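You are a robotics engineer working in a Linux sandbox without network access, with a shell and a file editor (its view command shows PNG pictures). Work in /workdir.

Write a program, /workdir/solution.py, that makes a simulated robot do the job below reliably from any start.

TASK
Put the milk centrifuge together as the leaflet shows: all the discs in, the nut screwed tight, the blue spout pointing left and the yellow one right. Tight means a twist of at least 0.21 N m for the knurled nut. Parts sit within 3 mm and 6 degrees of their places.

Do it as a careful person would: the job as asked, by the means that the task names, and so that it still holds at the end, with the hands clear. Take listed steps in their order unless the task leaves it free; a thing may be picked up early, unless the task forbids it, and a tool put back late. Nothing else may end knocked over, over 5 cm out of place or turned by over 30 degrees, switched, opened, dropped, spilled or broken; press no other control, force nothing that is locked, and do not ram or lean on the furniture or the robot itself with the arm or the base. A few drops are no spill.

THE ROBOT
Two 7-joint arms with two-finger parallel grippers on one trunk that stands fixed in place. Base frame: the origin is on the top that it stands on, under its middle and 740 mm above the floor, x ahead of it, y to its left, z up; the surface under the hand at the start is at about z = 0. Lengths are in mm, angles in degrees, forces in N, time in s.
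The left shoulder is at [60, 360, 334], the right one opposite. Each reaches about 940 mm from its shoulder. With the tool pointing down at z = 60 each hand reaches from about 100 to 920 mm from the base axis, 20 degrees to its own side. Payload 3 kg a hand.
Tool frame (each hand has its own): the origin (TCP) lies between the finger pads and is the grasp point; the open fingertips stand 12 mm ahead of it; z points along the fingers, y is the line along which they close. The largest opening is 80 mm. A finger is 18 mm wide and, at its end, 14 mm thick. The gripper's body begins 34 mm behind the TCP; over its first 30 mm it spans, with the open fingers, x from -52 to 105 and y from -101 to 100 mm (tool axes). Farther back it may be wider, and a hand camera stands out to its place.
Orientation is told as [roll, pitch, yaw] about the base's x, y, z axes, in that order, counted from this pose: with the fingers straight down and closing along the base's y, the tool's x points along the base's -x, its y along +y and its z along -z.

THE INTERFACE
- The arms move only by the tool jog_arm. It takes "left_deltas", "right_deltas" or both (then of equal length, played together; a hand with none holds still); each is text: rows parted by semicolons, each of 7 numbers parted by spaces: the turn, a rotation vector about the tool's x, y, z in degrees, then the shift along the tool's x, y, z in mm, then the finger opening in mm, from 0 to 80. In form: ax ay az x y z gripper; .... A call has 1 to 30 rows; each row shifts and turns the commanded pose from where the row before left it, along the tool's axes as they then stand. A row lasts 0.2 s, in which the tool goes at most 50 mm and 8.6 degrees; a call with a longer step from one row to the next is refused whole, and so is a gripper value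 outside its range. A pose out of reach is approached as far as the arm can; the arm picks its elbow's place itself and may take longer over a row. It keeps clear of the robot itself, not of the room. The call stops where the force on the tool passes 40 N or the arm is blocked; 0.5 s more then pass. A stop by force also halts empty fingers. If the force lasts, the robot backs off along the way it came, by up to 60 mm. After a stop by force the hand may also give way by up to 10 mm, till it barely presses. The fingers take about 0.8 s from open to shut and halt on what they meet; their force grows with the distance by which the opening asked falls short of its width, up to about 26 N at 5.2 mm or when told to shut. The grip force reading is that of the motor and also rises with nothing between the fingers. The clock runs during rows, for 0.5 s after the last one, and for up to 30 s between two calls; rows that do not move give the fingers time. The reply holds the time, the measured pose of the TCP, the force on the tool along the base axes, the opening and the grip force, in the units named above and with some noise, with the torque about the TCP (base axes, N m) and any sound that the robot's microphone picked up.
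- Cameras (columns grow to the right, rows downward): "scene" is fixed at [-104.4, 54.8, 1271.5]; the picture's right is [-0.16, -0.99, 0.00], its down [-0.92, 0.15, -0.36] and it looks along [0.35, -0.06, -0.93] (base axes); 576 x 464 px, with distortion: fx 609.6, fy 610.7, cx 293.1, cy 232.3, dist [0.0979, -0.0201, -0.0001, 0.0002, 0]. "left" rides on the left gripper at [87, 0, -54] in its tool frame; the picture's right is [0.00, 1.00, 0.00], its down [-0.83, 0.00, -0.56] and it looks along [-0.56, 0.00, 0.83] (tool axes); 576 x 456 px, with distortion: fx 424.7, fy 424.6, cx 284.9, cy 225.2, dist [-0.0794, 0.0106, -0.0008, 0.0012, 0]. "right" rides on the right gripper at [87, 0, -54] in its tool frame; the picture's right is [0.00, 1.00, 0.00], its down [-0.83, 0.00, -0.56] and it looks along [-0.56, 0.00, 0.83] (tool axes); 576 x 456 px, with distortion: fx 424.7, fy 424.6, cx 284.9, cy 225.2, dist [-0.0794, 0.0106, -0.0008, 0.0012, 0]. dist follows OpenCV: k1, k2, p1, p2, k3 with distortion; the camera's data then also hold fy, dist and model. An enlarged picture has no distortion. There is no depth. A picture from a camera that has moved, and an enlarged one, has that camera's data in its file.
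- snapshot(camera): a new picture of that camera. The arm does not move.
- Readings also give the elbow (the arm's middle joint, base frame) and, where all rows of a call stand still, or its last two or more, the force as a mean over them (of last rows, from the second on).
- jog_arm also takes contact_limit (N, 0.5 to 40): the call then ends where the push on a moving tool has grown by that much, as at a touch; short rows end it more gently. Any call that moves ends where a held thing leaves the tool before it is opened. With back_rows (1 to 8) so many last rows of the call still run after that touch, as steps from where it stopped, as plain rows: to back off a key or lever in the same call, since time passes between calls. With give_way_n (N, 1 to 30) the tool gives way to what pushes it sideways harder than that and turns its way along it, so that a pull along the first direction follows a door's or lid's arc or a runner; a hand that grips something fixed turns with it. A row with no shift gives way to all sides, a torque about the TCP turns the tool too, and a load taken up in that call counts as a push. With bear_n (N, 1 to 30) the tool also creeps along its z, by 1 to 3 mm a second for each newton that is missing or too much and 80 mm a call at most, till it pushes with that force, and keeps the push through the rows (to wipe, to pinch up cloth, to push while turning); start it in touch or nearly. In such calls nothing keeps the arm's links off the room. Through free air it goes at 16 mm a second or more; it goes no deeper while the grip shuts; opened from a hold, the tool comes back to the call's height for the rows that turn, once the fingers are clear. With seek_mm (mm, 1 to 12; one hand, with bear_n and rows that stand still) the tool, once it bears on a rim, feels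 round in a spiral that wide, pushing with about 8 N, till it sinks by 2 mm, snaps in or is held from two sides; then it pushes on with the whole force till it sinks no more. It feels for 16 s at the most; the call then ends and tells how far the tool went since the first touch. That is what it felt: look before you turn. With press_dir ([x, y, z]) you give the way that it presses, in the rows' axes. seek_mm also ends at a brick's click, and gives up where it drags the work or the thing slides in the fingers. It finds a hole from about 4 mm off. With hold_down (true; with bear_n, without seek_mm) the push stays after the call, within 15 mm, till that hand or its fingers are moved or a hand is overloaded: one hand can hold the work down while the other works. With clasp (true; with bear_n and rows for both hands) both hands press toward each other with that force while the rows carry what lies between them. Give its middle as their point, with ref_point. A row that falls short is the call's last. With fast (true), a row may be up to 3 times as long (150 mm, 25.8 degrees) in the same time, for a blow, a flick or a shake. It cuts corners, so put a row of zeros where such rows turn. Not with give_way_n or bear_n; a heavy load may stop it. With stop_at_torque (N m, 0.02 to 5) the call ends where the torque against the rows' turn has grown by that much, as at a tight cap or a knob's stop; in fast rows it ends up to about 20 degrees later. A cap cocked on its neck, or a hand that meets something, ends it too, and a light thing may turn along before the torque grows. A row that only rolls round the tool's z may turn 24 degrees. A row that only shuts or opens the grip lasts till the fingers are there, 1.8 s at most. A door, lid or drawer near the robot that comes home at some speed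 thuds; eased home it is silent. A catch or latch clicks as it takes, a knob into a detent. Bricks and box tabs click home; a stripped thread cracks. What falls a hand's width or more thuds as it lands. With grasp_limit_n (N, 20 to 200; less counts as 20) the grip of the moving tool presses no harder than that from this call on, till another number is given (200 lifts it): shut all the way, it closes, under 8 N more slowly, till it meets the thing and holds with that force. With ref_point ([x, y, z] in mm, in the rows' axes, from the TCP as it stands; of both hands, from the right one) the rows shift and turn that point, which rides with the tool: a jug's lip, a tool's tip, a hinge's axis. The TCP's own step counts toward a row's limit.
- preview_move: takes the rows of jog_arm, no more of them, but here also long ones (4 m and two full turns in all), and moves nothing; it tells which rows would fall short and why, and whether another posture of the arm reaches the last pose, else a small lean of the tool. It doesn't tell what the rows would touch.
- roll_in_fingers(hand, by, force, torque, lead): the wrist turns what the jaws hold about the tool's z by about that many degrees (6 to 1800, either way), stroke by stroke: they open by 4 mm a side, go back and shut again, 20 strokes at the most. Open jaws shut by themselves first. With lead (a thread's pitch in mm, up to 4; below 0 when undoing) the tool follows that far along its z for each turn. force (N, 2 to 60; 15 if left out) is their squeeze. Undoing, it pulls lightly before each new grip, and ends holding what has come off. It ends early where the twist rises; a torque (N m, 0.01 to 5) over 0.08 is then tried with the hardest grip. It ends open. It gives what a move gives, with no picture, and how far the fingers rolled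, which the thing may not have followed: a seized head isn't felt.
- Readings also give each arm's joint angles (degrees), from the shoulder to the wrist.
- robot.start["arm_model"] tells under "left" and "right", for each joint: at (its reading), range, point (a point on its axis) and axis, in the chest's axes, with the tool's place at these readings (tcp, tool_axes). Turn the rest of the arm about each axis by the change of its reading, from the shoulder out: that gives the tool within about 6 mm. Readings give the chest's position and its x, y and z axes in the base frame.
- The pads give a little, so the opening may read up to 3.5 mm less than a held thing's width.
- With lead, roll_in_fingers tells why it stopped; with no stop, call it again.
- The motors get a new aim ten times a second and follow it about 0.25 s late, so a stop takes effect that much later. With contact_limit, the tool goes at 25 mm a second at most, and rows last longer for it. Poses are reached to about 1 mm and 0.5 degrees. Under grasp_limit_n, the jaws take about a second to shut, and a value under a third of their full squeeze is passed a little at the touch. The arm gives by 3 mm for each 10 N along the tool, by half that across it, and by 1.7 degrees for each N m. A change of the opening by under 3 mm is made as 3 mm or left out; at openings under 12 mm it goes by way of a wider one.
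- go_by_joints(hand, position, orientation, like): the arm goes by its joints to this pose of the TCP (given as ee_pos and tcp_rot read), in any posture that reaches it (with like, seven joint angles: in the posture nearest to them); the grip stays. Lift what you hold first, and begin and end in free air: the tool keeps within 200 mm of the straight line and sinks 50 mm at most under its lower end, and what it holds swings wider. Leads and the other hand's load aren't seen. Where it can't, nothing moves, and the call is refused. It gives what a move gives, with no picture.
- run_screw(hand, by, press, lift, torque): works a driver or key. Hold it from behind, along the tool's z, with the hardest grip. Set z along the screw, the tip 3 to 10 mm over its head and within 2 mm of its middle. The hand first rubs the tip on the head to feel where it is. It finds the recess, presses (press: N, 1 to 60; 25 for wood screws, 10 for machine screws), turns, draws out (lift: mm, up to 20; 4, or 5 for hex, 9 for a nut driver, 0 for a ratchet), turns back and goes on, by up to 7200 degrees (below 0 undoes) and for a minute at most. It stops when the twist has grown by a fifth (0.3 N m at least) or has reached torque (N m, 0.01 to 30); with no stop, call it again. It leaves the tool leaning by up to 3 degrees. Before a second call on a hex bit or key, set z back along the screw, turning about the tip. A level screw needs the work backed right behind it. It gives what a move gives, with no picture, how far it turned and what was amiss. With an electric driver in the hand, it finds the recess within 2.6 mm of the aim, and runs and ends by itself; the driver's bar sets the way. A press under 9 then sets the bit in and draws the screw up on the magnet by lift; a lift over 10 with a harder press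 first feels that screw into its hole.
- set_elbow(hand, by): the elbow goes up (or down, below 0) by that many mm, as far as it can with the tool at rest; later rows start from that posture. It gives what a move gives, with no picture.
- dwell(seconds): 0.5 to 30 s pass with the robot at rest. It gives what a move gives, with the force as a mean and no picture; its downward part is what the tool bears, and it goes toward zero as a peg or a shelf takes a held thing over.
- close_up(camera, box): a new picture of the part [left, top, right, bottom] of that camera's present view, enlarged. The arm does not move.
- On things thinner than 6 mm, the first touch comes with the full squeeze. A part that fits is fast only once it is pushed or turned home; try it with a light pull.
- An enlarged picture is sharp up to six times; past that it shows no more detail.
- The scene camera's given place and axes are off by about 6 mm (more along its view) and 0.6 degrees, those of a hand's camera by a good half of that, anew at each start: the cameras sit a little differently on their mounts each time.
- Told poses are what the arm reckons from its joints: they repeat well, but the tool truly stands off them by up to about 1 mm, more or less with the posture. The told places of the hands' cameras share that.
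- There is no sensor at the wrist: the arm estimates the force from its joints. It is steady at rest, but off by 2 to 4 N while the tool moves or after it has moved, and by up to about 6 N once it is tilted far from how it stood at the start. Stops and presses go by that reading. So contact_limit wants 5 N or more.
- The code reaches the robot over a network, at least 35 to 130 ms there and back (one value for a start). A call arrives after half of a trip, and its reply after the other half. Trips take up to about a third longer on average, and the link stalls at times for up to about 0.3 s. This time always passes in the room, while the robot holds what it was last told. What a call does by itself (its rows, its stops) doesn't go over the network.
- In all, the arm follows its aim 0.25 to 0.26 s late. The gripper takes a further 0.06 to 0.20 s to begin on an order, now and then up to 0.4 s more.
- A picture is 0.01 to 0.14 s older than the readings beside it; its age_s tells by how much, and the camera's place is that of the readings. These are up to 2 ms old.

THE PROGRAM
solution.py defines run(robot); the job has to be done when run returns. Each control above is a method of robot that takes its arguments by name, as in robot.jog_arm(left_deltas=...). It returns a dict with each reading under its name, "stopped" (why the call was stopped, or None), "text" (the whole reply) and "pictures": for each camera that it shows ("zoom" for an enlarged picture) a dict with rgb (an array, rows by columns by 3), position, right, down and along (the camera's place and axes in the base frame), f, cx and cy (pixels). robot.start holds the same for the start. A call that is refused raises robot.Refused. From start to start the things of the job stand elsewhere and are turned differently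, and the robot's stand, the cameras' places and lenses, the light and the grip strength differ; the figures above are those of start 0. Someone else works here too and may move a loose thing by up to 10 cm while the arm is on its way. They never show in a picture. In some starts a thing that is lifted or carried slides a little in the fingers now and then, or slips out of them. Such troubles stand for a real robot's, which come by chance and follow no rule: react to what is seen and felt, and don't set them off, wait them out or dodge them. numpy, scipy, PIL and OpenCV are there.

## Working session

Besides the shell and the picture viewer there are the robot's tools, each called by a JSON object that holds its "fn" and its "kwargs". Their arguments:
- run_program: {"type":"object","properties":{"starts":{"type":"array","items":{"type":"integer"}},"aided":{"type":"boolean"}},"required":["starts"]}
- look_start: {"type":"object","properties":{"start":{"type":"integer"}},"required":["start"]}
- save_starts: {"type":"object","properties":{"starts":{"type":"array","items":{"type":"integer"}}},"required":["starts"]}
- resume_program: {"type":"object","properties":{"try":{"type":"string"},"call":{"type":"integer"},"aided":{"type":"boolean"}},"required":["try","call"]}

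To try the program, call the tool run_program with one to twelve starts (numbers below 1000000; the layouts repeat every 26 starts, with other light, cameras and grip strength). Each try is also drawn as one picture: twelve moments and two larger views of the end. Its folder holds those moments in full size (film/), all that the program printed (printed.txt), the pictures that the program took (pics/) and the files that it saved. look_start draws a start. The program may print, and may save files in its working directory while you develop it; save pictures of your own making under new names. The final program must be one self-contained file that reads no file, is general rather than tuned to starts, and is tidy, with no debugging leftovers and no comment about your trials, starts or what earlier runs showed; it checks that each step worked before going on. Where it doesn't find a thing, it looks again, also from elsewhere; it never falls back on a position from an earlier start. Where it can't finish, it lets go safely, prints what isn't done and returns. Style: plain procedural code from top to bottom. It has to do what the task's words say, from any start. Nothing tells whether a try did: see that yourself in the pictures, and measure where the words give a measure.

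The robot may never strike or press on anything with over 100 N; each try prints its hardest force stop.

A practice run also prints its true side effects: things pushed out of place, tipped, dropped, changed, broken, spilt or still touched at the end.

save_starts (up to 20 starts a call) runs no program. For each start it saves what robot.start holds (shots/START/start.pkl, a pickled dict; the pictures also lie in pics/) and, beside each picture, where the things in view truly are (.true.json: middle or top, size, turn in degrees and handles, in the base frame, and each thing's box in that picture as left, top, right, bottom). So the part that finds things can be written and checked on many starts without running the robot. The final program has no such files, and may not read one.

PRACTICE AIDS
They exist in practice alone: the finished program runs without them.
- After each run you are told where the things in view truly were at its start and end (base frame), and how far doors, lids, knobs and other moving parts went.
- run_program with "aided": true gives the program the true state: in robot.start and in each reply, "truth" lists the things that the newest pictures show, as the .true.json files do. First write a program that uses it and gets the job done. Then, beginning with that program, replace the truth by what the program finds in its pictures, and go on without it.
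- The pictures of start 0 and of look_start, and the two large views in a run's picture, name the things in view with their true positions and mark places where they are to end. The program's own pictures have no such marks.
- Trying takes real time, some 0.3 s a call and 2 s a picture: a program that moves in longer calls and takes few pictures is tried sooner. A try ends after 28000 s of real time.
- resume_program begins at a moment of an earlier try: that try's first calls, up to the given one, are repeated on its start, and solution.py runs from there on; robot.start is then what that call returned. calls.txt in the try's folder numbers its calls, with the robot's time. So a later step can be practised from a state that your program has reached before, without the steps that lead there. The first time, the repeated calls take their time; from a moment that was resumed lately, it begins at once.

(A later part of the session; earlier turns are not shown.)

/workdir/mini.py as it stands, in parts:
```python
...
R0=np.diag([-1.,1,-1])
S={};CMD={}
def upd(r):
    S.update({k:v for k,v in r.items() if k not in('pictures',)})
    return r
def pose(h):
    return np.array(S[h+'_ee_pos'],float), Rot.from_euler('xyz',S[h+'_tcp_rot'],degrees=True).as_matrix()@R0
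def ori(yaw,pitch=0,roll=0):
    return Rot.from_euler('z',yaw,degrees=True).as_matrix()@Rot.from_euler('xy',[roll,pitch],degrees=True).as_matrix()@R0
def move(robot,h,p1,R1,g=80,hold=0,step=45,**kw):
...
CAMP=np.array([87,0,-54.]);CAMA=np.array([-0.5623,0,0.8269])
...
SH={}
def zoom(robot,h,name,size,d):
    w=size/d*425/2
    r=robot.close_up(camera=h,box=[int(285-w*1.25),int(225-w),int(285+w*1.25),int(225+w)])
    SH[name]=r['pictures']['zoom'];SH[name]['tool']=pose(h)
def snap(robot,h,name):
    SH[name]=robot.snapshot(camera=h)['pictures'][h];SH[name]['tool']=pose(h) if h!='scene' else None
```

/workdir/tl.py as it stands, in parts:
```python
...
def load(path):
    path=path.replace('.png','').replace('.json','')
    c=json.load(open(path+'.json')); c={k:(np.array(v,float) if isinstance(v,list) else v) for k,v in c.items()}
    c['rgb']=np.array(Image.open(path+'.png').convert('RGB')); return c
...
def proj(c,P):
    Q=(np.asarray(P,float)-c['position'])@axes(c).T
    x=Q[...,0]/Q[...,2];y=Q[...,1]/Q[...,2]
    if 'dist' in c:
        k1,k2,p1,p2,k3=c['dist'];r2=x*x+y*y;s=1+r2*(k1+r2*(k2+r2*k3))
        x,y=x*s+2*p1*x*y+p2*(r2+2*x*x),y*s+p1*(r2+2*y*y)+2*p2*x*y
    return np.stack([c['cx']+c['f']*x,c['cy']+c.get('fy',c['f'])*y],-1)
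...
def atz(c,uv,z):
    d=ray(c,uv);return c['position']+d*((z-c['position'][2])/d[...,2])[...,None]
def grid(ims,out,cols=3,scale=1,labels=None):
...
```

View /workdir/v/a.png

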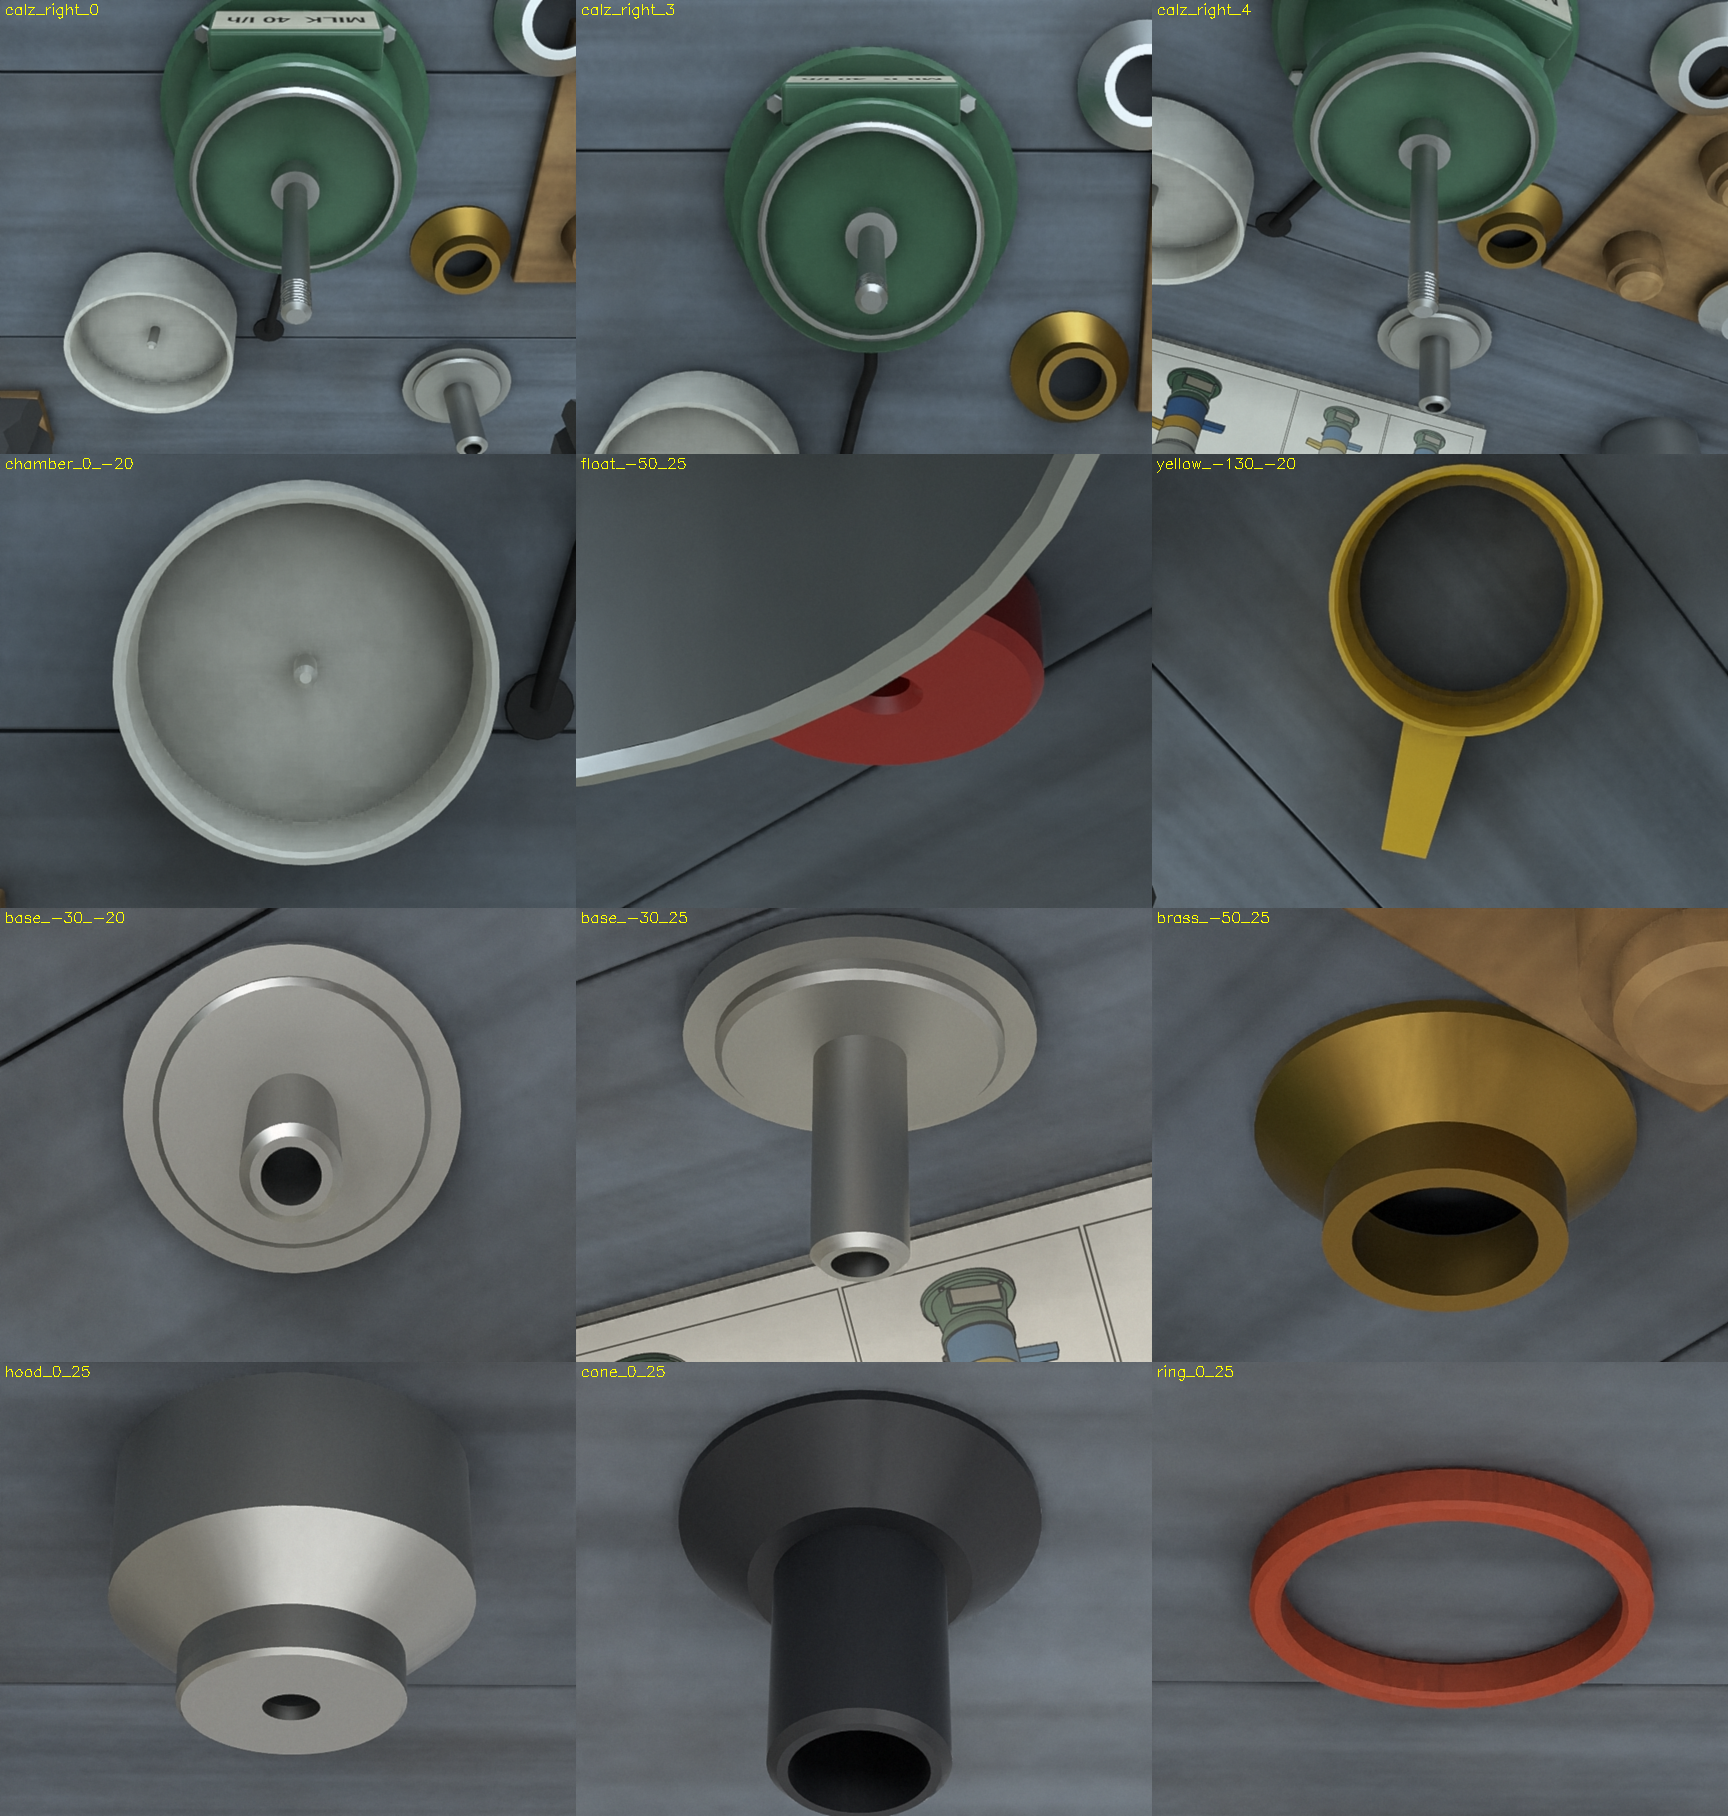

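```bash
cd /workdir; cat > kin.py <<'EOF'
import numpy as np
from scipy.spatial.transform import Rotation as Rot
DOWN = np.diag([-1.0, 1.0, -1.0])
SHOULDER = np.array([60.0, -360.0, 334.0])
MIRROR = {'right': np.eye(3), 'left': np.diag([1.0, -1.0, 1.0])}
LIMITS = np.array([[-164, 164], [-99, 99], [-164, 164], [6, 174], [-164, 164], [-33, 179], [-209, 119]], float)
UPPER, FORE, WRIST = np.array([82.5, 0, 316]), np.array([-82.5, 0, 384]), np.array([-88.0, 0, 207])
def turn(axis, degrees):
    a = np.radians(np.asarray(degrees, float))
    i, j = (axis + 1) % 3, (axis + 2) % 3
    R = np.zeros(a.shape + (3, 3))
    R[..., axis, axis] = 1
    R[..., i, i] = R[..., j, j] = np.cos(a)
    R[..., j, i] = np.sin(a)
    R[..., i, j] = -np.sin(a)
    return R
def frames(hand, q):
    q = np.asarray(q, float)
    R = [turn(2, q[..., 0])]
    for k in range(1, 7):
        R.append(R[-1] @ turn(1 if k % 2 else 2, q[..., k]))
    s = np.broadcast_to(SHOULDER, q.shape[:-1] + (3,))
    e = s + R[2] @ UPPER
    w = e + R[3] @ FORE
    t = w + R[5] @ WRIST
    M = MIRROR[hand]
    return [p @ M for p in (s, s, s, e, w, w, t)], [M @ r @ M for r in R]
def unit(v): return v / np.linalg.norm(v, axis=-1, keepdims=True)
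def postures(hand, p, R, q7=np.arange(-205.0, 118.0, 3.0)):
    M = MIRROR[hand]
    p, R = M @ p, M @ R @ M
    R6 = R @ turn(2, -q7)
    d = p - R6 @ WRIST - SHOULDER
    L = np.linalg.norm(d, axis=1)
    a, b = np.linalg.norm(UPPER), np.linalg.norm(FORE)
    with np.errstate(invalid='ignore'):
        q4 = np.degrees(np.arccos((L * L - a * a - b * b) / (2 * a * b)) + np.arctan2(UPPER[0], UPPER[2]) - np.arctan2(FORE[0], FORE[2]))
        d4 = turn(1, -q4) @ UPPER + FORE
        d6 = np.einsum('nji,nj->ni', R6, d)
        side = np.arcsin(-d6[:, 1] / d4[:, 0])
    out = []
    for q5 in (side, np.where(side > 0, np.pi - side, -np.pi - side)):
        q6 = np.arctan2(d4[:, 0] * np.cos(q5), d4[:, 2]) - np.arctan2(d6[:, 0], d6[:, 2])
        q5, q6 = np.degrees(q5), (np.degrees(q6) + 100) % 360 - 100
        R3 = R6 @ turn(1, -q6) @ turn(2, -q5) @ turn(1, -q4)
        for s in (1, -1):
            q2 = s * np.arccos(np.clip(R3[:, 2, 2], -1, 1))
            q1 = np.arctan2(s * R3[:, 1, 2], s * R3[:, 0, 2])
            q3 = np.arctan2(s * R3[:, 2, 1], -s * R3[:, 2, 0])
            out.append(np.column_stack([np.degrees(q1), np.degrees(q2), np.degrees(q3), q4, q5, q6, q7]))
    q = np.vstack(out)
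    return q[np.all((q > LIMITS[:, 0]) & (q < LIMITS[:, 1]), axis=1)]
EOF
python3 - <<'EOF'
from kin import *
np.set_printoptions(precision=1,suppress=True,linewidth=150)
for h,q in [('left',[11.6, -2.9, 5.0, 112.2, 0.3, 70.7, 16.6]),('right',[4.3, -22.2, 43.1, 158.5, 23.6, 40.3, 87.2]),('left',[54.2, -71.7, -63.7, 173.5, -61.1, 69.7, -12.2])]:
    P,R=frames(h,q);print(P[6],P[3],Rot.from_matrix(R[6]@DOWN).as_euler('xyz',degrees=True))
    Q=postures(h,P[6],R[6]);print(len(Q),np.abs(frames(h,Q)[0][6]-P[6]).max(),Q[np.argmin(np.abs(Q-q).sum(1))])
for r in (130,150,170,190,210,230,250,280,320):
  for z in (15,100,200,300):
    Q=postures('right',np.array([60+r,-360,z]),DOWN,np.arange(-180,180,2.)) 
    if len(Q)==0: print(r,z,None);continue
    m=np.minimum(Q-LIMITS[:,0],LIMITS[:,1]-Q)[:,:6].min(1);k=m.argmax();P,R=frames('right',Q[k])
    print(r,z,len(Q),m[k].round(1),Q[k],'elbow',P[3])
EOF
```

```text
[581.1 203.5 397.6] [123.3 339.7 653.8] [-0.   0.   0.1]
65 8.526512829121202e-13 [ 21.8  -2.9  -5.  112.2  -0.2  70.7  17. ]
[330.  -99.6 199.9] [  -7.7 -308.6  649.3] [  0.2   0.1 -60.4]
38 3.410605131648481e-13 [  2.2 -22.9  45.4 158.4  25.3  40.8  86. ]
[328.  322.  205.3] [-48.8 637.3 467.9] [  0.2  -5.  -60.1]
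18 4.547473508864641e-13 [ 53.3 -70.1 -62.7 173.7 -60.   68.2 -13. ]
130 15 36 4.1 [  23.9   16.9   -8.5  169.9  159.6    7.1 -144. ] elbow [ 220.4 -302.4  612.6]
130 100 6 0.3 [-142.5    9.1  152.1  173.7  163.4  -15.  -154. ] elbow [ 101.  -377.2  657.6]
130 200 None
130 300 None
150 15 66 7.0 [  20.8   17.4   -6.3  167.   156.7    4.7 -142. ] elbow [ 224.8 -307.1  611. ]
150 100 34 3.4 [-125.2    7.8  135.3  170.6  159.6  -15.9 -150. ] elbow [ 116.2 -381.   655. ]
150 200 None
150 300 None
170 15 84 9.9 [  17.2   18.1   -3.5  164.1  153.9    2.5 -140. ] elbow [ 230.  -312.6  608.8]
170 100 66 6.7 [-105.4    7.2  115.3  167.3  157.2  -17.  -148. ] elbow [ 130.7 -384.3  651.9]
170 200 None
170 300 None
190 15 101 12.8 [  13.2   18.9   -0.2  161.2  151.     0.2 -138. ] elbow [ 235.8 -319.   606.2]
190 100 88 9.7 [ -85.8    8.3   96.1  164.3  153.2  -18.4 -144. ] elbow [ 144.5 -390.6  648. ]
190 200 None
190 300 32 1.8 [ 131.    95.4 -141.2  172.2   39.6  101.5  -44. ] elbow [-111.4  -84.1  368.1]
210 15 117 15.8 [   8.9   19.9    3.4  158.2  148.1   -2.2 -136. ] elbow [ 242.1 -326.4  603. ]
210 100 80 12.9 [ -71.7    9.8   81.9  161.1  150.6  -19.9 -142. ] elbow [ 157.9 -396.1  643.5]
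210 200 None
210 300 78 4.3 [ 127.    92.7 -137.4  169.7   43.4  100.3  -46. ] elbow [-86.9 -71.9 379.6]
230 15 170 18.8 [   4.4   21.1    7.3  155.2  145.2   -4.6 -134. ] elbow [ 248.8 -334.8  599.3]
230 100 68 11.8 [ -59.7   10.8   68.9  157.3  151.2  -21.2 -144. ] elbow [ 171.  -397.3  638.9]
230 200 None
230 300 97 6.9 [ 122.6   90.9 -133.9  167.1   47.    99.8  -48. ] elbow [-60.5 -60.9 386.1]
250 15 214 21.8 [  -0.3   22.5   11.5  152.2  142.2   -7.2 -132. ] elbow [ 255.9 -344.5  594.8]
250 100 62 10.5 [ -50.3   12.2   58.6  153.5  152.   -22.5 -146. ] elbow [ 183.6 -398.5  633.8]
250 200 8 0.9 [ 123.5   93.9 -109.3  173.1   71.3   96.2  -50. ] elbow [-50.  -52.5 339.5]
250 300 101 9.4 [ 120.4   87.3 -131.4  164.6   49.1   97.5  -48. ] elbow [-45.2 -58.6 403.2]
280 15 192 21.7 [  -6.8   25.3   16.5  146.7  141.7  -11.3 -134. ] elbow [ 267.9 -361.   585.8]
280 100 90 8.5 [ -39.    14.5   46.2  147.6  154.2  -24.5 -150. ] elbow [ 201.9 -398.3  625.7]
280 200 64 5.7 [ 116.4   93.3 -106.9  167.9   74.1   96.7  -52. ] elbow [ -9.9 -41.  340. ]
280 300 103 13.4 [ 116.8   82.7 -127.9  160.6   51.7   94.7  -48. ] elbow [-20.3 -56.6 424.5]
320 15 169 17.3 [ 63.6  29.  -43.9 156.7  85.8  19.7 -62. ] elbow [ 202.5 -201.4  581.4]
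320 100 139 11.2 [107.5  56.8 -86.9 162.8  81.9  57.6 -52. ] elbow [ 58.1 -80.7 503.3]
320 200 99 12.4 [ 110.    86.6 -105.2  161.4   74.5   91.6  -52. ] elbow [ 27.2 -37.6 374.5]
320 300 107 19.1 [ 111.3   77.9 -123.4  154.9   54.8   92.2  -48. ] elbow [ 15.5 -55.9 444.5]
```

```bash
cd /workdir; python3 - <<'EOF'
from tl import *
import pickle
ims=[]
for s in range(20):
    c=pickle.load(open(f'shots/{s}/start.pkl','rb'))['pictures']['scene']
    xs=np.arange(1100,-200,-4.);ys=np.arange(950,-950,-4.)
    G=np.stack(np.broadcast_arrays(xs[:,None],ys[None,:],0.),-1)
    uv=proj(c,G).astype(np.float32)
    o=cv2.remap(c['rgb'],uv[...,0],uv[...,1],cv2.INTER_LINEAR)
    hsv=cv2.cvtColor(c['rgb'],cv2.COLOR_RGB2HSV)
    m=((hsv[...,0]>50)&(hsv[...,0]<85)&(hsv[...,1]>70)).astype(np.uint8)
    m=cv2.morphologyEx(m,cv2.MORPH_CLOSE,np.ones((5,5)))
    n,l,st,ce=cv2.connectedComponentsWithStats(m)
    r=[]
    for k in range(1,n):
        p=atz(c,ce[k],45)
        if st[k,4]>200 and abs(p[1])<450 and p[0]<500: r.append(p[:2].round())
    print(s,r,[round(np.hypot(*(r[0]-[60,y]))) for y in (360,-360)] if r else '')
    for x in range(0,1100,200): cv2.line(o,(0,(1100-x)//4),(8,(1100-x)//4),(255,255,0))
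    for y in range(-800,900,200): cv2.line(o,((950-y)//4,0),((950-y)//4,8),(255,255,0))
    ims.append(o)
grid(ims[:16],'v/a.png',4,1,range(16))
EOF
```

```text
0 [array([288., -97.])] [511, 348]
1 [array([337., -99.])] [536, 381]
2 [array([288.,   1.])] [425, 427]
3 [array([ 326., -110.]), array([294., -56.])] [540, 365]
4 [array([297., -59.])] [481, 383]
5 [array([310.,  96.])] [364, 520]
6 [array([302.,  58.])] [387, 483]
7 [array([ 314., -193.])] [609, 304]
8 [array([304.,  18.])] [420, 450]
9 [array([308., -42.])] [472, 403]
10 [] 
11 [array([318.,  91.])] [373, 520]
12 [array([ 292., -184.])] [591, 291]
13 [array([297., -12.])] [441, 421]
14 [array([296.,  -6.])] [435, 425]
15 [array([ 299., -120.])] [536, 339]
16 [array([302.,  -7.])] [440, 428]
17 [array([286.,  52.])] [382, 470]
18 [array([ 287., -183.])] [589, 288]
19 [array([ 312., -101.])] [525, 361]
```

View /workdir/v/a.png

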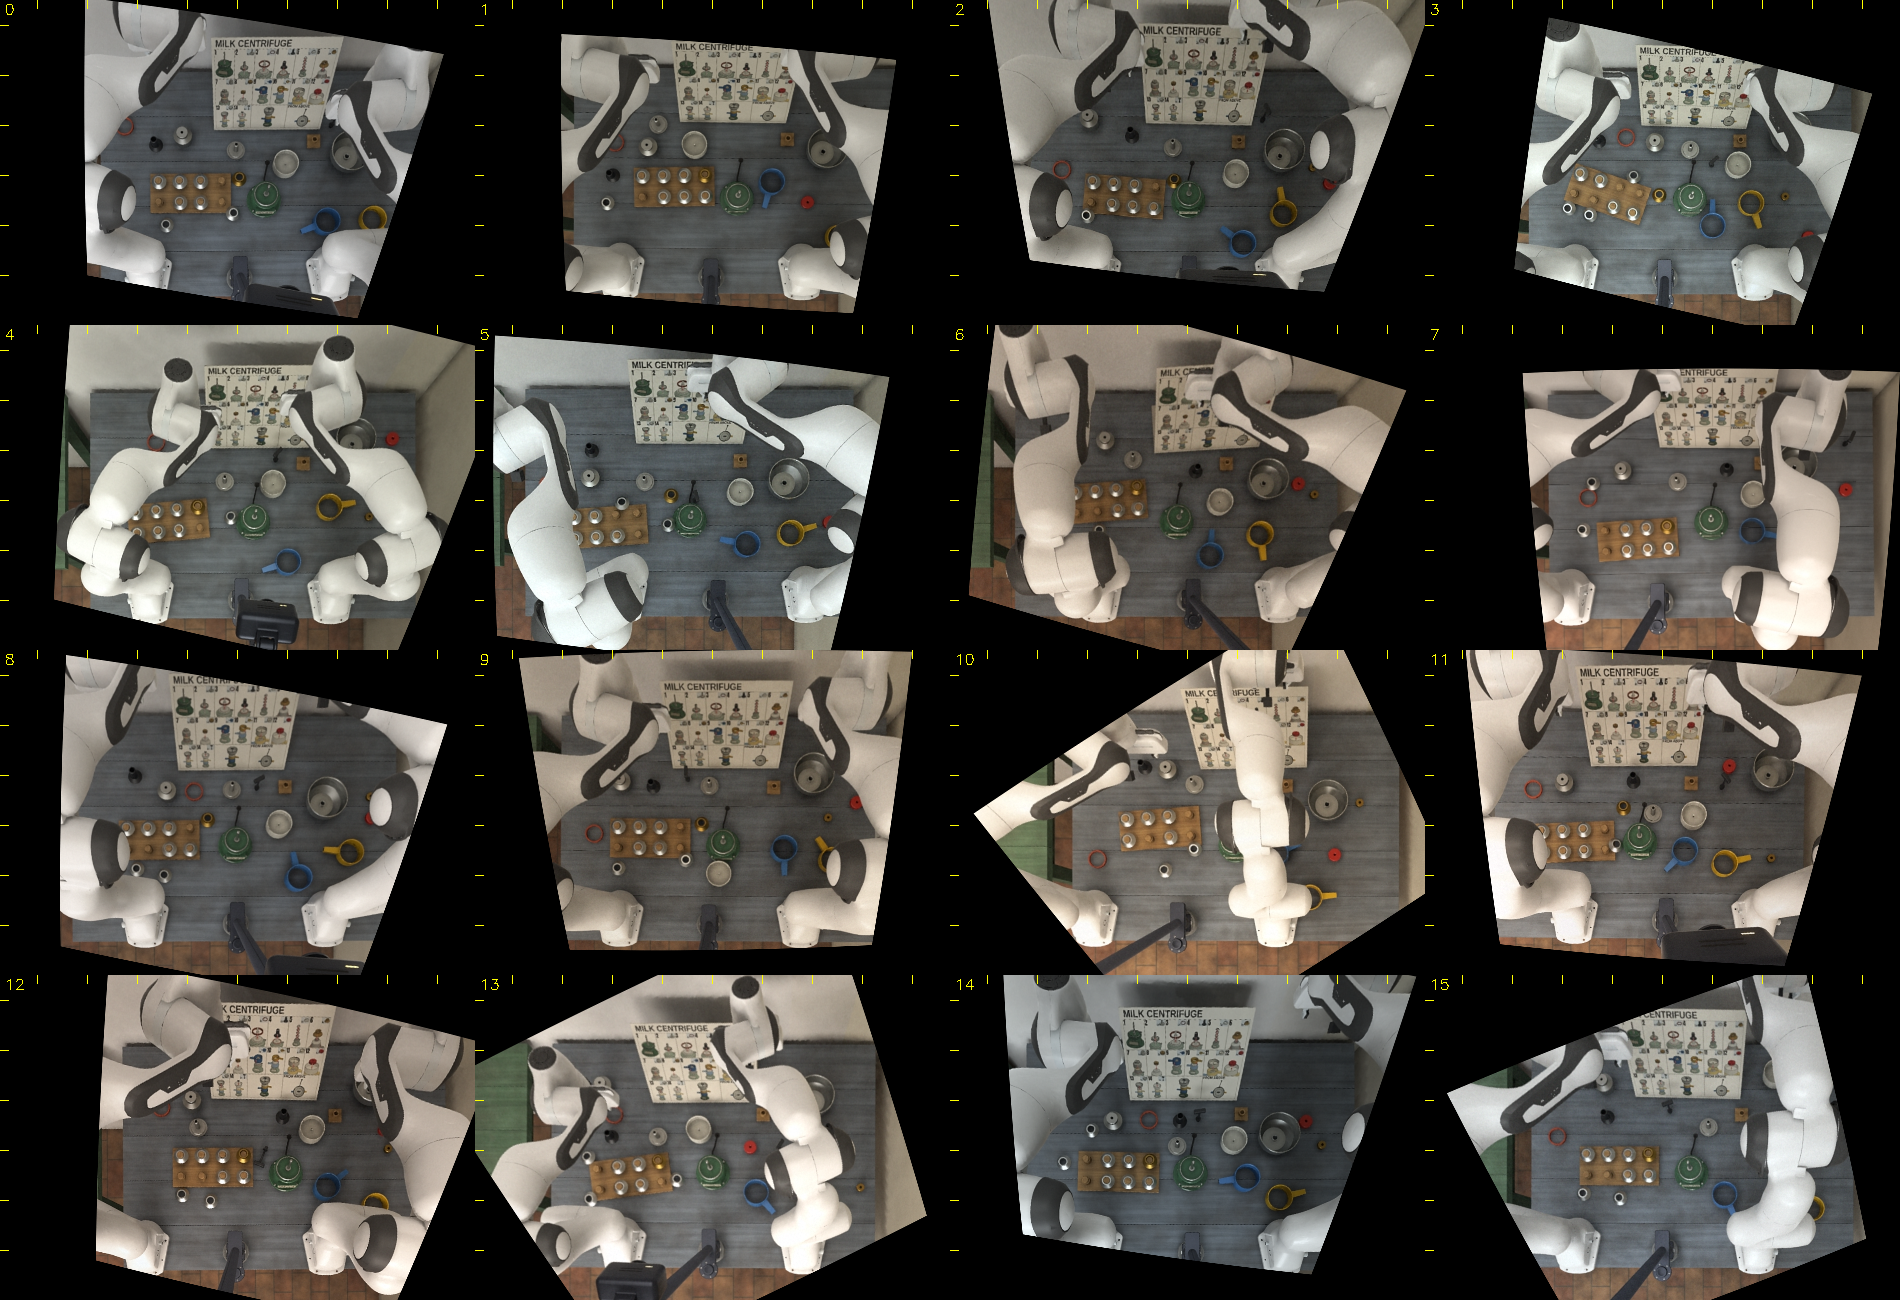

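```bash
cd /workdir; cat >> mini.py <<'EOF'
def goq(robot,h,q):
    P,R=frames(h,q)
    t=S['time']
    try:
        r=upd(robot.go_by_joints(hand=h,position=[float(v) for v in P[6]],orientation=[float(v) for v in Rot.from_matrix(R[6]@R0).as_euler('xyz',degrees=True)],like=[float(v) for v in q]))
    except robot.Refused as e:
        print('REFUSED',h,np.round(q),e);return False
    print('goq',h,np.round(q),'->',np.round(np.array(S[h+'_joint angles'])-q,1),(pose(h)[0]-P[6]).round(1),round(S['time']-t,1),{k:v for k,v in r.items() if not k.startswith(('left','right','chest','text','time','pictures'))})
    return True
def best(h,p,R,w=0.1):
    Q=postures(h,np.array(p,float),R)
    if len(Q)==0: print('no posture',p);return None
    m=np.minimum(np.minimum(Q-LIMITS[:,0],LIMITS[:,1]-Q).min(1),25)-w*np.abs(Q[:,[0,2,4]]).sum(1)
    return Q[m.argmax()]
def golook(robot,h,T,d,yaw=0,pitch=0):
    R=ori(yaw,-pitch)
    q=best(h,np.array(T,float)-R@(CAMP+d*CAMA),R)
    return q is not None and goq(robot,h,q)
EOF
cat kin.py mini.py > solution.py; cat >> solution.py <<'EOF'
def run(robot):
    upd(robot.start)
    park=np.array([-60,-30,0,110,0,100,0.])
    goq(robot,'left',park)
    goq(robot,'right',park)
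    snap(robot,'scene','scene')
    h='right'
    mid=np.array([0,-20,0,130,0,70,0.])
    for n,T,size,views in [('chamber',(445,-184,20),130,[(45,25)]),('tank',(466,-422,35),190,[(0,-25),(-70,25)]),('nut',(533,-556,6),50,[(-40,-20),(-100,25)]),('tap',(600,-366,41),110,[(0,-20),(-90,30),(50,25)]),('float',(616,-504,8),70,[(-100,25)]),('yellow',(205,-540,19),170,[(-170,25)]),('blue',(207,-313,26),170,[(-150,-10),(-130,25)])]:
        for yaw,pitch in views:
            goq(robot,h,mid)
            if golook(robot,h,T,330,yaw,pitch): zoom(robot,h,f'{n}_{yaw}_{pitch}',size,330)
    goq(robot,h,mid)
    goq(robot,h,best(h,[450,-150,330],ori(0)))
    goq(robot,'left',mid)
    for yaw in (0,90):
      goq(robot,h,best(h,[450,-150,330],ori(yaw)))
      if golook(robot,'left',[450,-150,380],420,-90,56): zoom(robot,'left',f'hand_{yaw}',260,420)
      if golook(robot,'left',[450,-150,345],350,-90,56): zoom(robot,'left',f'handz_{yaw}',110,350)
    goq(robot,'left',mid)
    if golook(robot,h,[290,-99,100],420,70,35): zoom(robot,h,'machine',220,420)
    goq(robot,h,mid);goq(robot,h,park)
    h='left'
    if golook(robot,h,[290,-99,100],480,-90,30): zoom(robot,h,'machine2',220,480)
    goq(robot,h,mid)
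    if golook(robot,h,[381,231,25],300,-100,30): zoom(robot,h,'pegs',140,300)
    goq(robot,h,mid)
    q=best(h,[215,288,110],ori(-140),0.02);print(q)
    goq(robot,h,q); snap(robot,h,'near');snap(robot,'scene','scene2')
    p,R=pose(h)
    move(robot,h,p-[0,0,70],R);print(S['left_joint angles'])
    move(robot,h,p,R);print(S['left_joint angles'])
    goq(robot,h,mid)
    pickle.dump(SH,open('shots.pkl','wb'))
EOF
```

```text
(no output)
```

{"fn": "run_program", "kwargs": {"starts": [0]}}

```text
start 0: the program ran to its end; ended at 120 s after 65 calls; force stops 1, the hardest at 40 N; side effects: none; picture: runs/006_start0/film.png
truly, at the start (base frame, mm): bowl base middle [509.0, 10.0, 28.0], turned 114.0 degrees; rubber ring middle [609.0, 452.0, 4.0], turned 42.0 degrees; feed cone middle [534.0, 328.0, 24.0], turned -1.0 degrees; cone disc middle [215.0, 288.0, 7.0], turned 165.0 degrees; cone disc middle [299.0, 231.0, 25.0], turned -90.0 degrees; cone disc middle [299.0, 149.0, 25.0], turned -90.0 degrees; cone disc middle [259.0, 22.0, 11.0], turned 141.0 degrees; cone disc middle [381.0, 313.0, 25.0], turned -90.0 degrees; cone disc middle [381.0, 231.0, 25.0], turned -90.0 degrees; cone disc middle [381.0, 149.0, 25.0], turned -90.0 degrees; brass top disc middle [397.0, -3.0, 11.0], turned -42.0 degrees; bowl hood middle [558.0, 218.0, 26.0], turned -132.0 degrees; skim milk spout middle [207.0, -313.0, 26.0], turned -69.0 degrees; cream spout middle [205.0, -540.0, 19.0], turned -143.0 degrees; float chamber middle [445.0, -184.0, 21.0], turned -143.0 degrees; red float middle [616.0, -504.0, 8.0], turned 138.0 degrees
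truly, at the end (base frame, mm): bowl base middle [509.0, 10.0, 28.0], turned 114.0 degrees; rubber ring middle [609.0, 452.0, 4.0], turned 42.0 degrees; feed cone middle [534.0, 328.0, 24.0], turned -1.0 degrees; cone disc middle [215.0, 288.0, 7.0], turned 165.0 degrees; cone disc middle [299.0, 231.0, 25.0], turned -90.0 degrees; cone disc middle [299.0, 149.0, 25.0], turned -90.0 degrees; cone disc middle [259.0, 22.0, 11.0], turned 141.0 degrees; cone disc middle [381.0, 313.0, 25.0], turned -90.0 degrees; cone disc middle [381.0, 231.0, 25.0], turned -90.0 degrees; cone disc middle [381.0, 149.0, 25.0], turned -90.0 degrees; brass top disc middle [397.0, -3.0, 11.0], turned -42.0 degrees; bowl hood middle [558.0, 218.0, 26.0], turned -132.0 degrees; skim milk spout middle [207.0, -313.0, 26.0], turned -69.0 degrees; float chamber middle [445.0, -184.0, 21.0], turned -143.0 degrees; red float middle [616.0, -504.0, 8.0], turned 138.0 degrees; milk bowl middle [409.0, -398.0, 36.0], turned -85.0 degrees
 -0. ] 1.3 {'stopped': None, 'stops so far': '1, the hardest at 40 N'}
goq right [ 20. -18.   8. 138.   3.  60. -64.] -> [ 0.5  0.1 -0.6 -0.1 -0.2  0.   0.1] [-0.  -0.4 -0.2] 3.0 {'stopped': None, 'stops so far': '1, the hardest at 40 N'}
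goq left [   7.  -28.   -1.  143.   60.   71. -109.] -> [ 1.  -0.  -0.9  0.1 -0.3 -0.3  0.1] [-0.1  0.1  0.1] 1.3 {'stopped': None, 'stops so far': '1, the hardest at 40 N'}
goq left [  -2.  -24.   17.  144.   71.   66. -112.] -> [ 1.7  0.2 -1.5  0.1 -0.4 -0.6  0.2] [-0.3 -0.3 -0.1] 1.3 {'stopped': None, 'stops so far': '1, the hardest at 40 N'}
goq left [  0. -20.   0. 130.   0.  70.   0.] -> [-0.8  0.   0.6  0.1  0.4 -0.1 -0.5] [ 0.3  0.3 -0.2] 3.5 {'stopped': None, 'stops so far': '1, the hardest at 40 N'}
no posture [ 190.67103824 -371.90407954  254.69755358]
goq right [  0. -20.   0. 130.   0.  70.   0.] -> [-2.2 -0.1  1.8  0.1  0.9 -0.2 -0.6] [-0.   0.   0.4] 2.2 {'stopped': None, 'stops so far': '1, the hardest at 40 N'}
goq right [-60. -30.   0. 110.   0. 100.   0.] -> [-1.5  0.   0.9  0.   0.6  0.1 -0.5] [-0.2 -0.2 -0.1] 2.7 {'stopped': None, 'stops so far': '1, the hardest at 40 N'}
goq left [  -1.  -63.   11.  173.   42.   72. -100.] -> [ 0.4 -0.2 -0.2  0.1 -0.3 -0.2  0.4] [ 0.  -0.1  0.5] 3.1 {'stopped': None, 'stops so far': '1, the hardest at 40 N'}
goq left [  0. -20.   0. 130.   0.  70.   0.] -> [-0.6  0.2  0.4 -0.2  0.2  0.2 -0.3] [ 0.5  0.1 -0. ] 3.2 {'stopped': None, 'stops so far': '1, the hardest at 40 N'}
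goq left [   6.   -6.  -22.  155.   33.   49. -142.] -> [ 0.3  0.3 -0.3 -0.2 -0.   0.3  0. ] [ 0.1 -0.2 -0.6] 4.1 {'stopped': None, 'stops so far': '1, the hardest at 40 N'}
goq left [  0. -20.   0. 130.   0.  70.   0.] -> [-1.   0.   0.8  0.   0.4  0.1 -0.4] [-0.1  0.3  0.1] 4.2 {'stopped': None, 'stops so far': '1, the hardest at 40 N'}
[ -40.12453436   -9.44099438   54.88354076  167.42413493 -156.38365639
  -19.56813352   32.        ]
REFUSED left [ -40.   -9.   55.  167. -156.  -20.   32.] it found no way there; nothing moved
move left [506.4 360.3 328.4] -> [506.6, 360.3, 328.7] [0.0, 0.0, -0.1] None t 118.0 [-1.1, -0.6, 0.7] 80.0 0.0
[-1.0, -17.1, 0.9, 137.7, 0.3, 59.4, -0.4]
move left [506.4 360.3 398.4] -> [506.1, 360.3, 398.6] [0.0, -0.1, -0.1] None t 119.0 [-0.8, 0.3, -0.1] 80.0 0.0
[-1.0, -20.1, 0.8, 130.1, 0.3, 70.0, -0.4]
goq left [  0. -20.   0. 130.   0.  70.   0.] -> [-1.   0.   0.8  0.1  0.3  0.  -0.4] [-0.1  0.2 -0.5] 0.7 {'stopped': None, 'stops so far': '1, the hardest at 40 N'}
```

```bash
cd /workdir; cut -c1-250 runs/006_start0/printed.txt | sed -n 1,32p | sed 's/ None t / /; s/.stopped.: None//'; python3 - <<'EOF'
from tl import *
import pickle
SH=pickle.load(open('runs/006_start0/shots.pkl','rb'))
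ks=[k for k in SH if k not in ('near','scene2','scene')]
print(ks)
grid([SH[k]['rgb'] for k in ks],'v/a.png',4,0.85,ks)
EOF
```

```text
goq left [-60. -30.   0. 110.   0. 100.   0.] -> [-1.6 -0.1  1.   0.2  0.4 -0.1 -0.7] [-0.8  0.1 -0.3] 2.8 {}
goq right [-60. -30.   0. 110.   0. 100.   0.] -> [-1.4  0.2  0.8 -0.2  0.6  0.2 -0.8] [-0.  -0.9  0.3] 2.6 {}
goq right [  0. -20.   0. 130.   0.  70.   0.] -> [-0.1  0.1  0.2 -0.1  0.   0.1  0. ] [0.4 0.8 0.1] 2.6 {}
goq right [   2.  -14.  -24.  167. -131.  -23.   68.] -> [-4.3  0.3  4.1  0.1  1.5 -0.9 -1.5] [-0.1  0.2  0.3] 3.8 {}
goq right [  0. -20.   0. 130.   0.  70.   0.] -> [ 1.8  0.  -1.6 -0.1 -0.7  0.   0.3] [0.5 0.2 0.4] 3.9 {}
goq right [-25.  -4.  18. 129.  -2.  79.  -7.] -> [-1.2 -0.   1.2  0.1  0.1 -0.3 -0.1] [ 0.1 -0.  -0.5] 1.7 {}
goq right [  0. -20.   0. 130.   0.  70.   0.] -> [-0.1 -0.1  0.2  0.1  0.  -0.2  0.3] [0.4 0.2 0.2] 1.5 {}
goq right [-22. -25.  52. 161.  -9.  38. 104.] -> [ 0.  -0.1 -0.1  0.1 -0.1 -0.3 -0.1] [ 0.2 -0.3 -0. ] 3.3 {}
goq right [  0. -20.   0. 130.   0.  70.   0.] -> [-0.1 -0.1  0.1  0.   0.1  0.   0. ] [-0.1  0.1  0.5] 3.3 {}
goq right [ -2.   8. -23. 119.   9.  72.  11.] -> [-1.3 -0.   1.3 -0.1 -0.3  0.1  0.2] [-0.2 -0.6 -0.2] 1.7 {}
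goq right [  0. -20.   0. 130.   0.  70.   0.] -> [ 0.2  0.  -0.2  0.   0.   0.  -0.1] [-0.   0.1  0.3] 1.8 {}
goq right [ 78.  39. -73. 132.  19.  45.  92.] -> [-0.3 -0.3  0.2 -0.1 -0.6  0.1  0.4] [ 0.5 -0.4  0.2] 3.1 {}
goq right [  0. -20.   0. 130.   0.  70.   0.] -> [ 0.  -0.1  0.   0.1 -0.2 -0.1  0.2] [-0.  0. -0.] 3.0 {}
goq right [  3.  10.  -4. 110.   0.  79.  -1.] -> [-3.1  0.1  3.2 -0.1 -0.5  0.1  0.4] [ 0.3 -0.1 -0.6] 1.8 {}
goq right [  0. -20.   0. 130.   0.  70.   0.] -> [ 0.1 -0.3 -0.1  0.4 -0.1 -0.3  0. ] [-0.8  0.  -0.5] 1.7 {}
goq right [ 91.  61. -76. 110.  33.  66.  92.] -> [ 0.5  1.7 -1.   0.   2.   0.6 -1.2] [-0.1  0.2 -0.1] 3.4 {}
goq right [  0. -20.   0. 130.   0.  70.   0.] -> [ 0.1  0.2 -0.2 -0.2  0.1  0.2  0.1] [ 0.3 -0.5 -0. ] 3.4 {}
goq right [   0.   -6.  -24.  149.   39.   36. -106.] -> [ 0.9  0.1 -0.9  0.   0.  -0.1 -0.1] [-0.1 -0.3 -0.5] 3.3 {}
goq right [  0. -20.   0. 130.   0.  70.   0.] -> [-0.2 -0.1  0.2  0.   0.1  0.   0.1] [-0.1 -0.2  0.6] 3.3 {}
goq right [ 69.  50. -67. 112.  26.  56.  92.] -> [-11.5 -12.   11.3   2.8  -5.1   2.  -13.4] [-31.8 -13.1 -20.6] 2.6 {'stopped': 'stopped (right hand): the force on the tool passed its limit at 40 N (the readings are from after the stop); the comman
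goq right [  0. -20.   0. 130.   0.  70.   0.] -> [ 0.1  0.1  0.  -0.2 -0.2  0.2 -0.1] [-0.1 -0.1  0.2] 2.7 {, 'stops so far': '1, the hardest at 40 N'}
goq right [  58.  -21.  -78.  146.  -33.   67. -184.] -> [-0.3  0.6  0.4  0.1  0.6 -0.4 -0.3] [ 0.3  0.2 -0.1] 5.1 {, 'stops so far': '1, the hardest at 40 N'}
goq right [  0. -20.   0. 130.   0.  70.   0.] -> [ 0.6  0.  -0.5 -0.1 -0.4  0.1  0.2] [ 0.3 -0.1  0.1] 5.2 {, 'stops so far': '1, the hardest at 40 N'}
no posture [ 258.14232927 -283.47296243  258.6663573 ]
goq right [  0. -20.   0. 130.   0.  70.   0.] -> [ 0.6  0.  -0.5 -0.1 -0.4  0.1  0.1] [ 0.2 -0.1 -0. ] 0.7 {, 'stops so far': '1, the hardest at 40 N'}
goq right [  47.  -10.  -10.  152.   -7.   63. -187.] -> [-4.6  0.   4.7  0.   0.7 -0.1 -0.5] [0.4 0.  0.3] 5.2 {, 'stops so far': '1, the hardest at 40 N'}
goq right [  0. -20.   0. 130.   0.  70.   0.] -> [ 0.6  0.1 -0.5  0.  -0.3  0.   0.3] [ 0.3  0.1 -0.5] 5.2 {, 'stops so far': '1, the hardest at 40 N'}
goq right [ 20. -18.   8. 138.   3.  60.  26.] -> [-0.6 -0.   0.5 -0.1  0.   0.2 -0.1] [-0.4 -0.1 -0.2] 1.6 {, 'stops so far': '1, the hardest at 40 N'}
goq left [  0. -20.   0. 130.   0.  70.   0.] -> [-0.1  0.   0.1  0.   0.1 -0.1  0.2] [ 0.3 -0.7  0.1] 2.5 {, 'stops so far': '1, the hardest at 40 N'}
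goq right [ 20. -18.   8. 138.   3.  60.  26.] -> [-0.5 -0.   0.5 -0.1  0.1  0.1 -0.1] [-0.5 -0.1 -0.3] 0.7 {, 'stops so far': '1, the hardest at 40 N'}
goq left [   7.  -28.   -1.  143.   60.   71. -109.] -> [ 1.3 -0.  -1.2  0.1 -0.4 -0.4  0.2] [-0.3  0.4  0.3] 3.4 {, 'stops so far': '1, the hardest at 40 N'}
goq left [  -2.  -24.   17.  144.   71.   66. -112.] -> [ 1.8  0.3 -1.6 -0.  -0.5 -0.6  0.2] [ 0.5 -0.1 -0. ] 1.3 {, 'stops so far': '1, the hardest at 40 N'}
['chamber_45_25', 'tank_0_-25', 'tank_-70_25', 'nut_-40_-20', 'nut_-100_25', 'tap_0_-20', 'tap_-90_30', 'tap_50_25', 'float_-100_25', 'yellow_-170_25', 'blue_-130_25', 'hand_0', 'handz_0', 'hand_90', 'handz_90', 'machine2', 'pegs']
```

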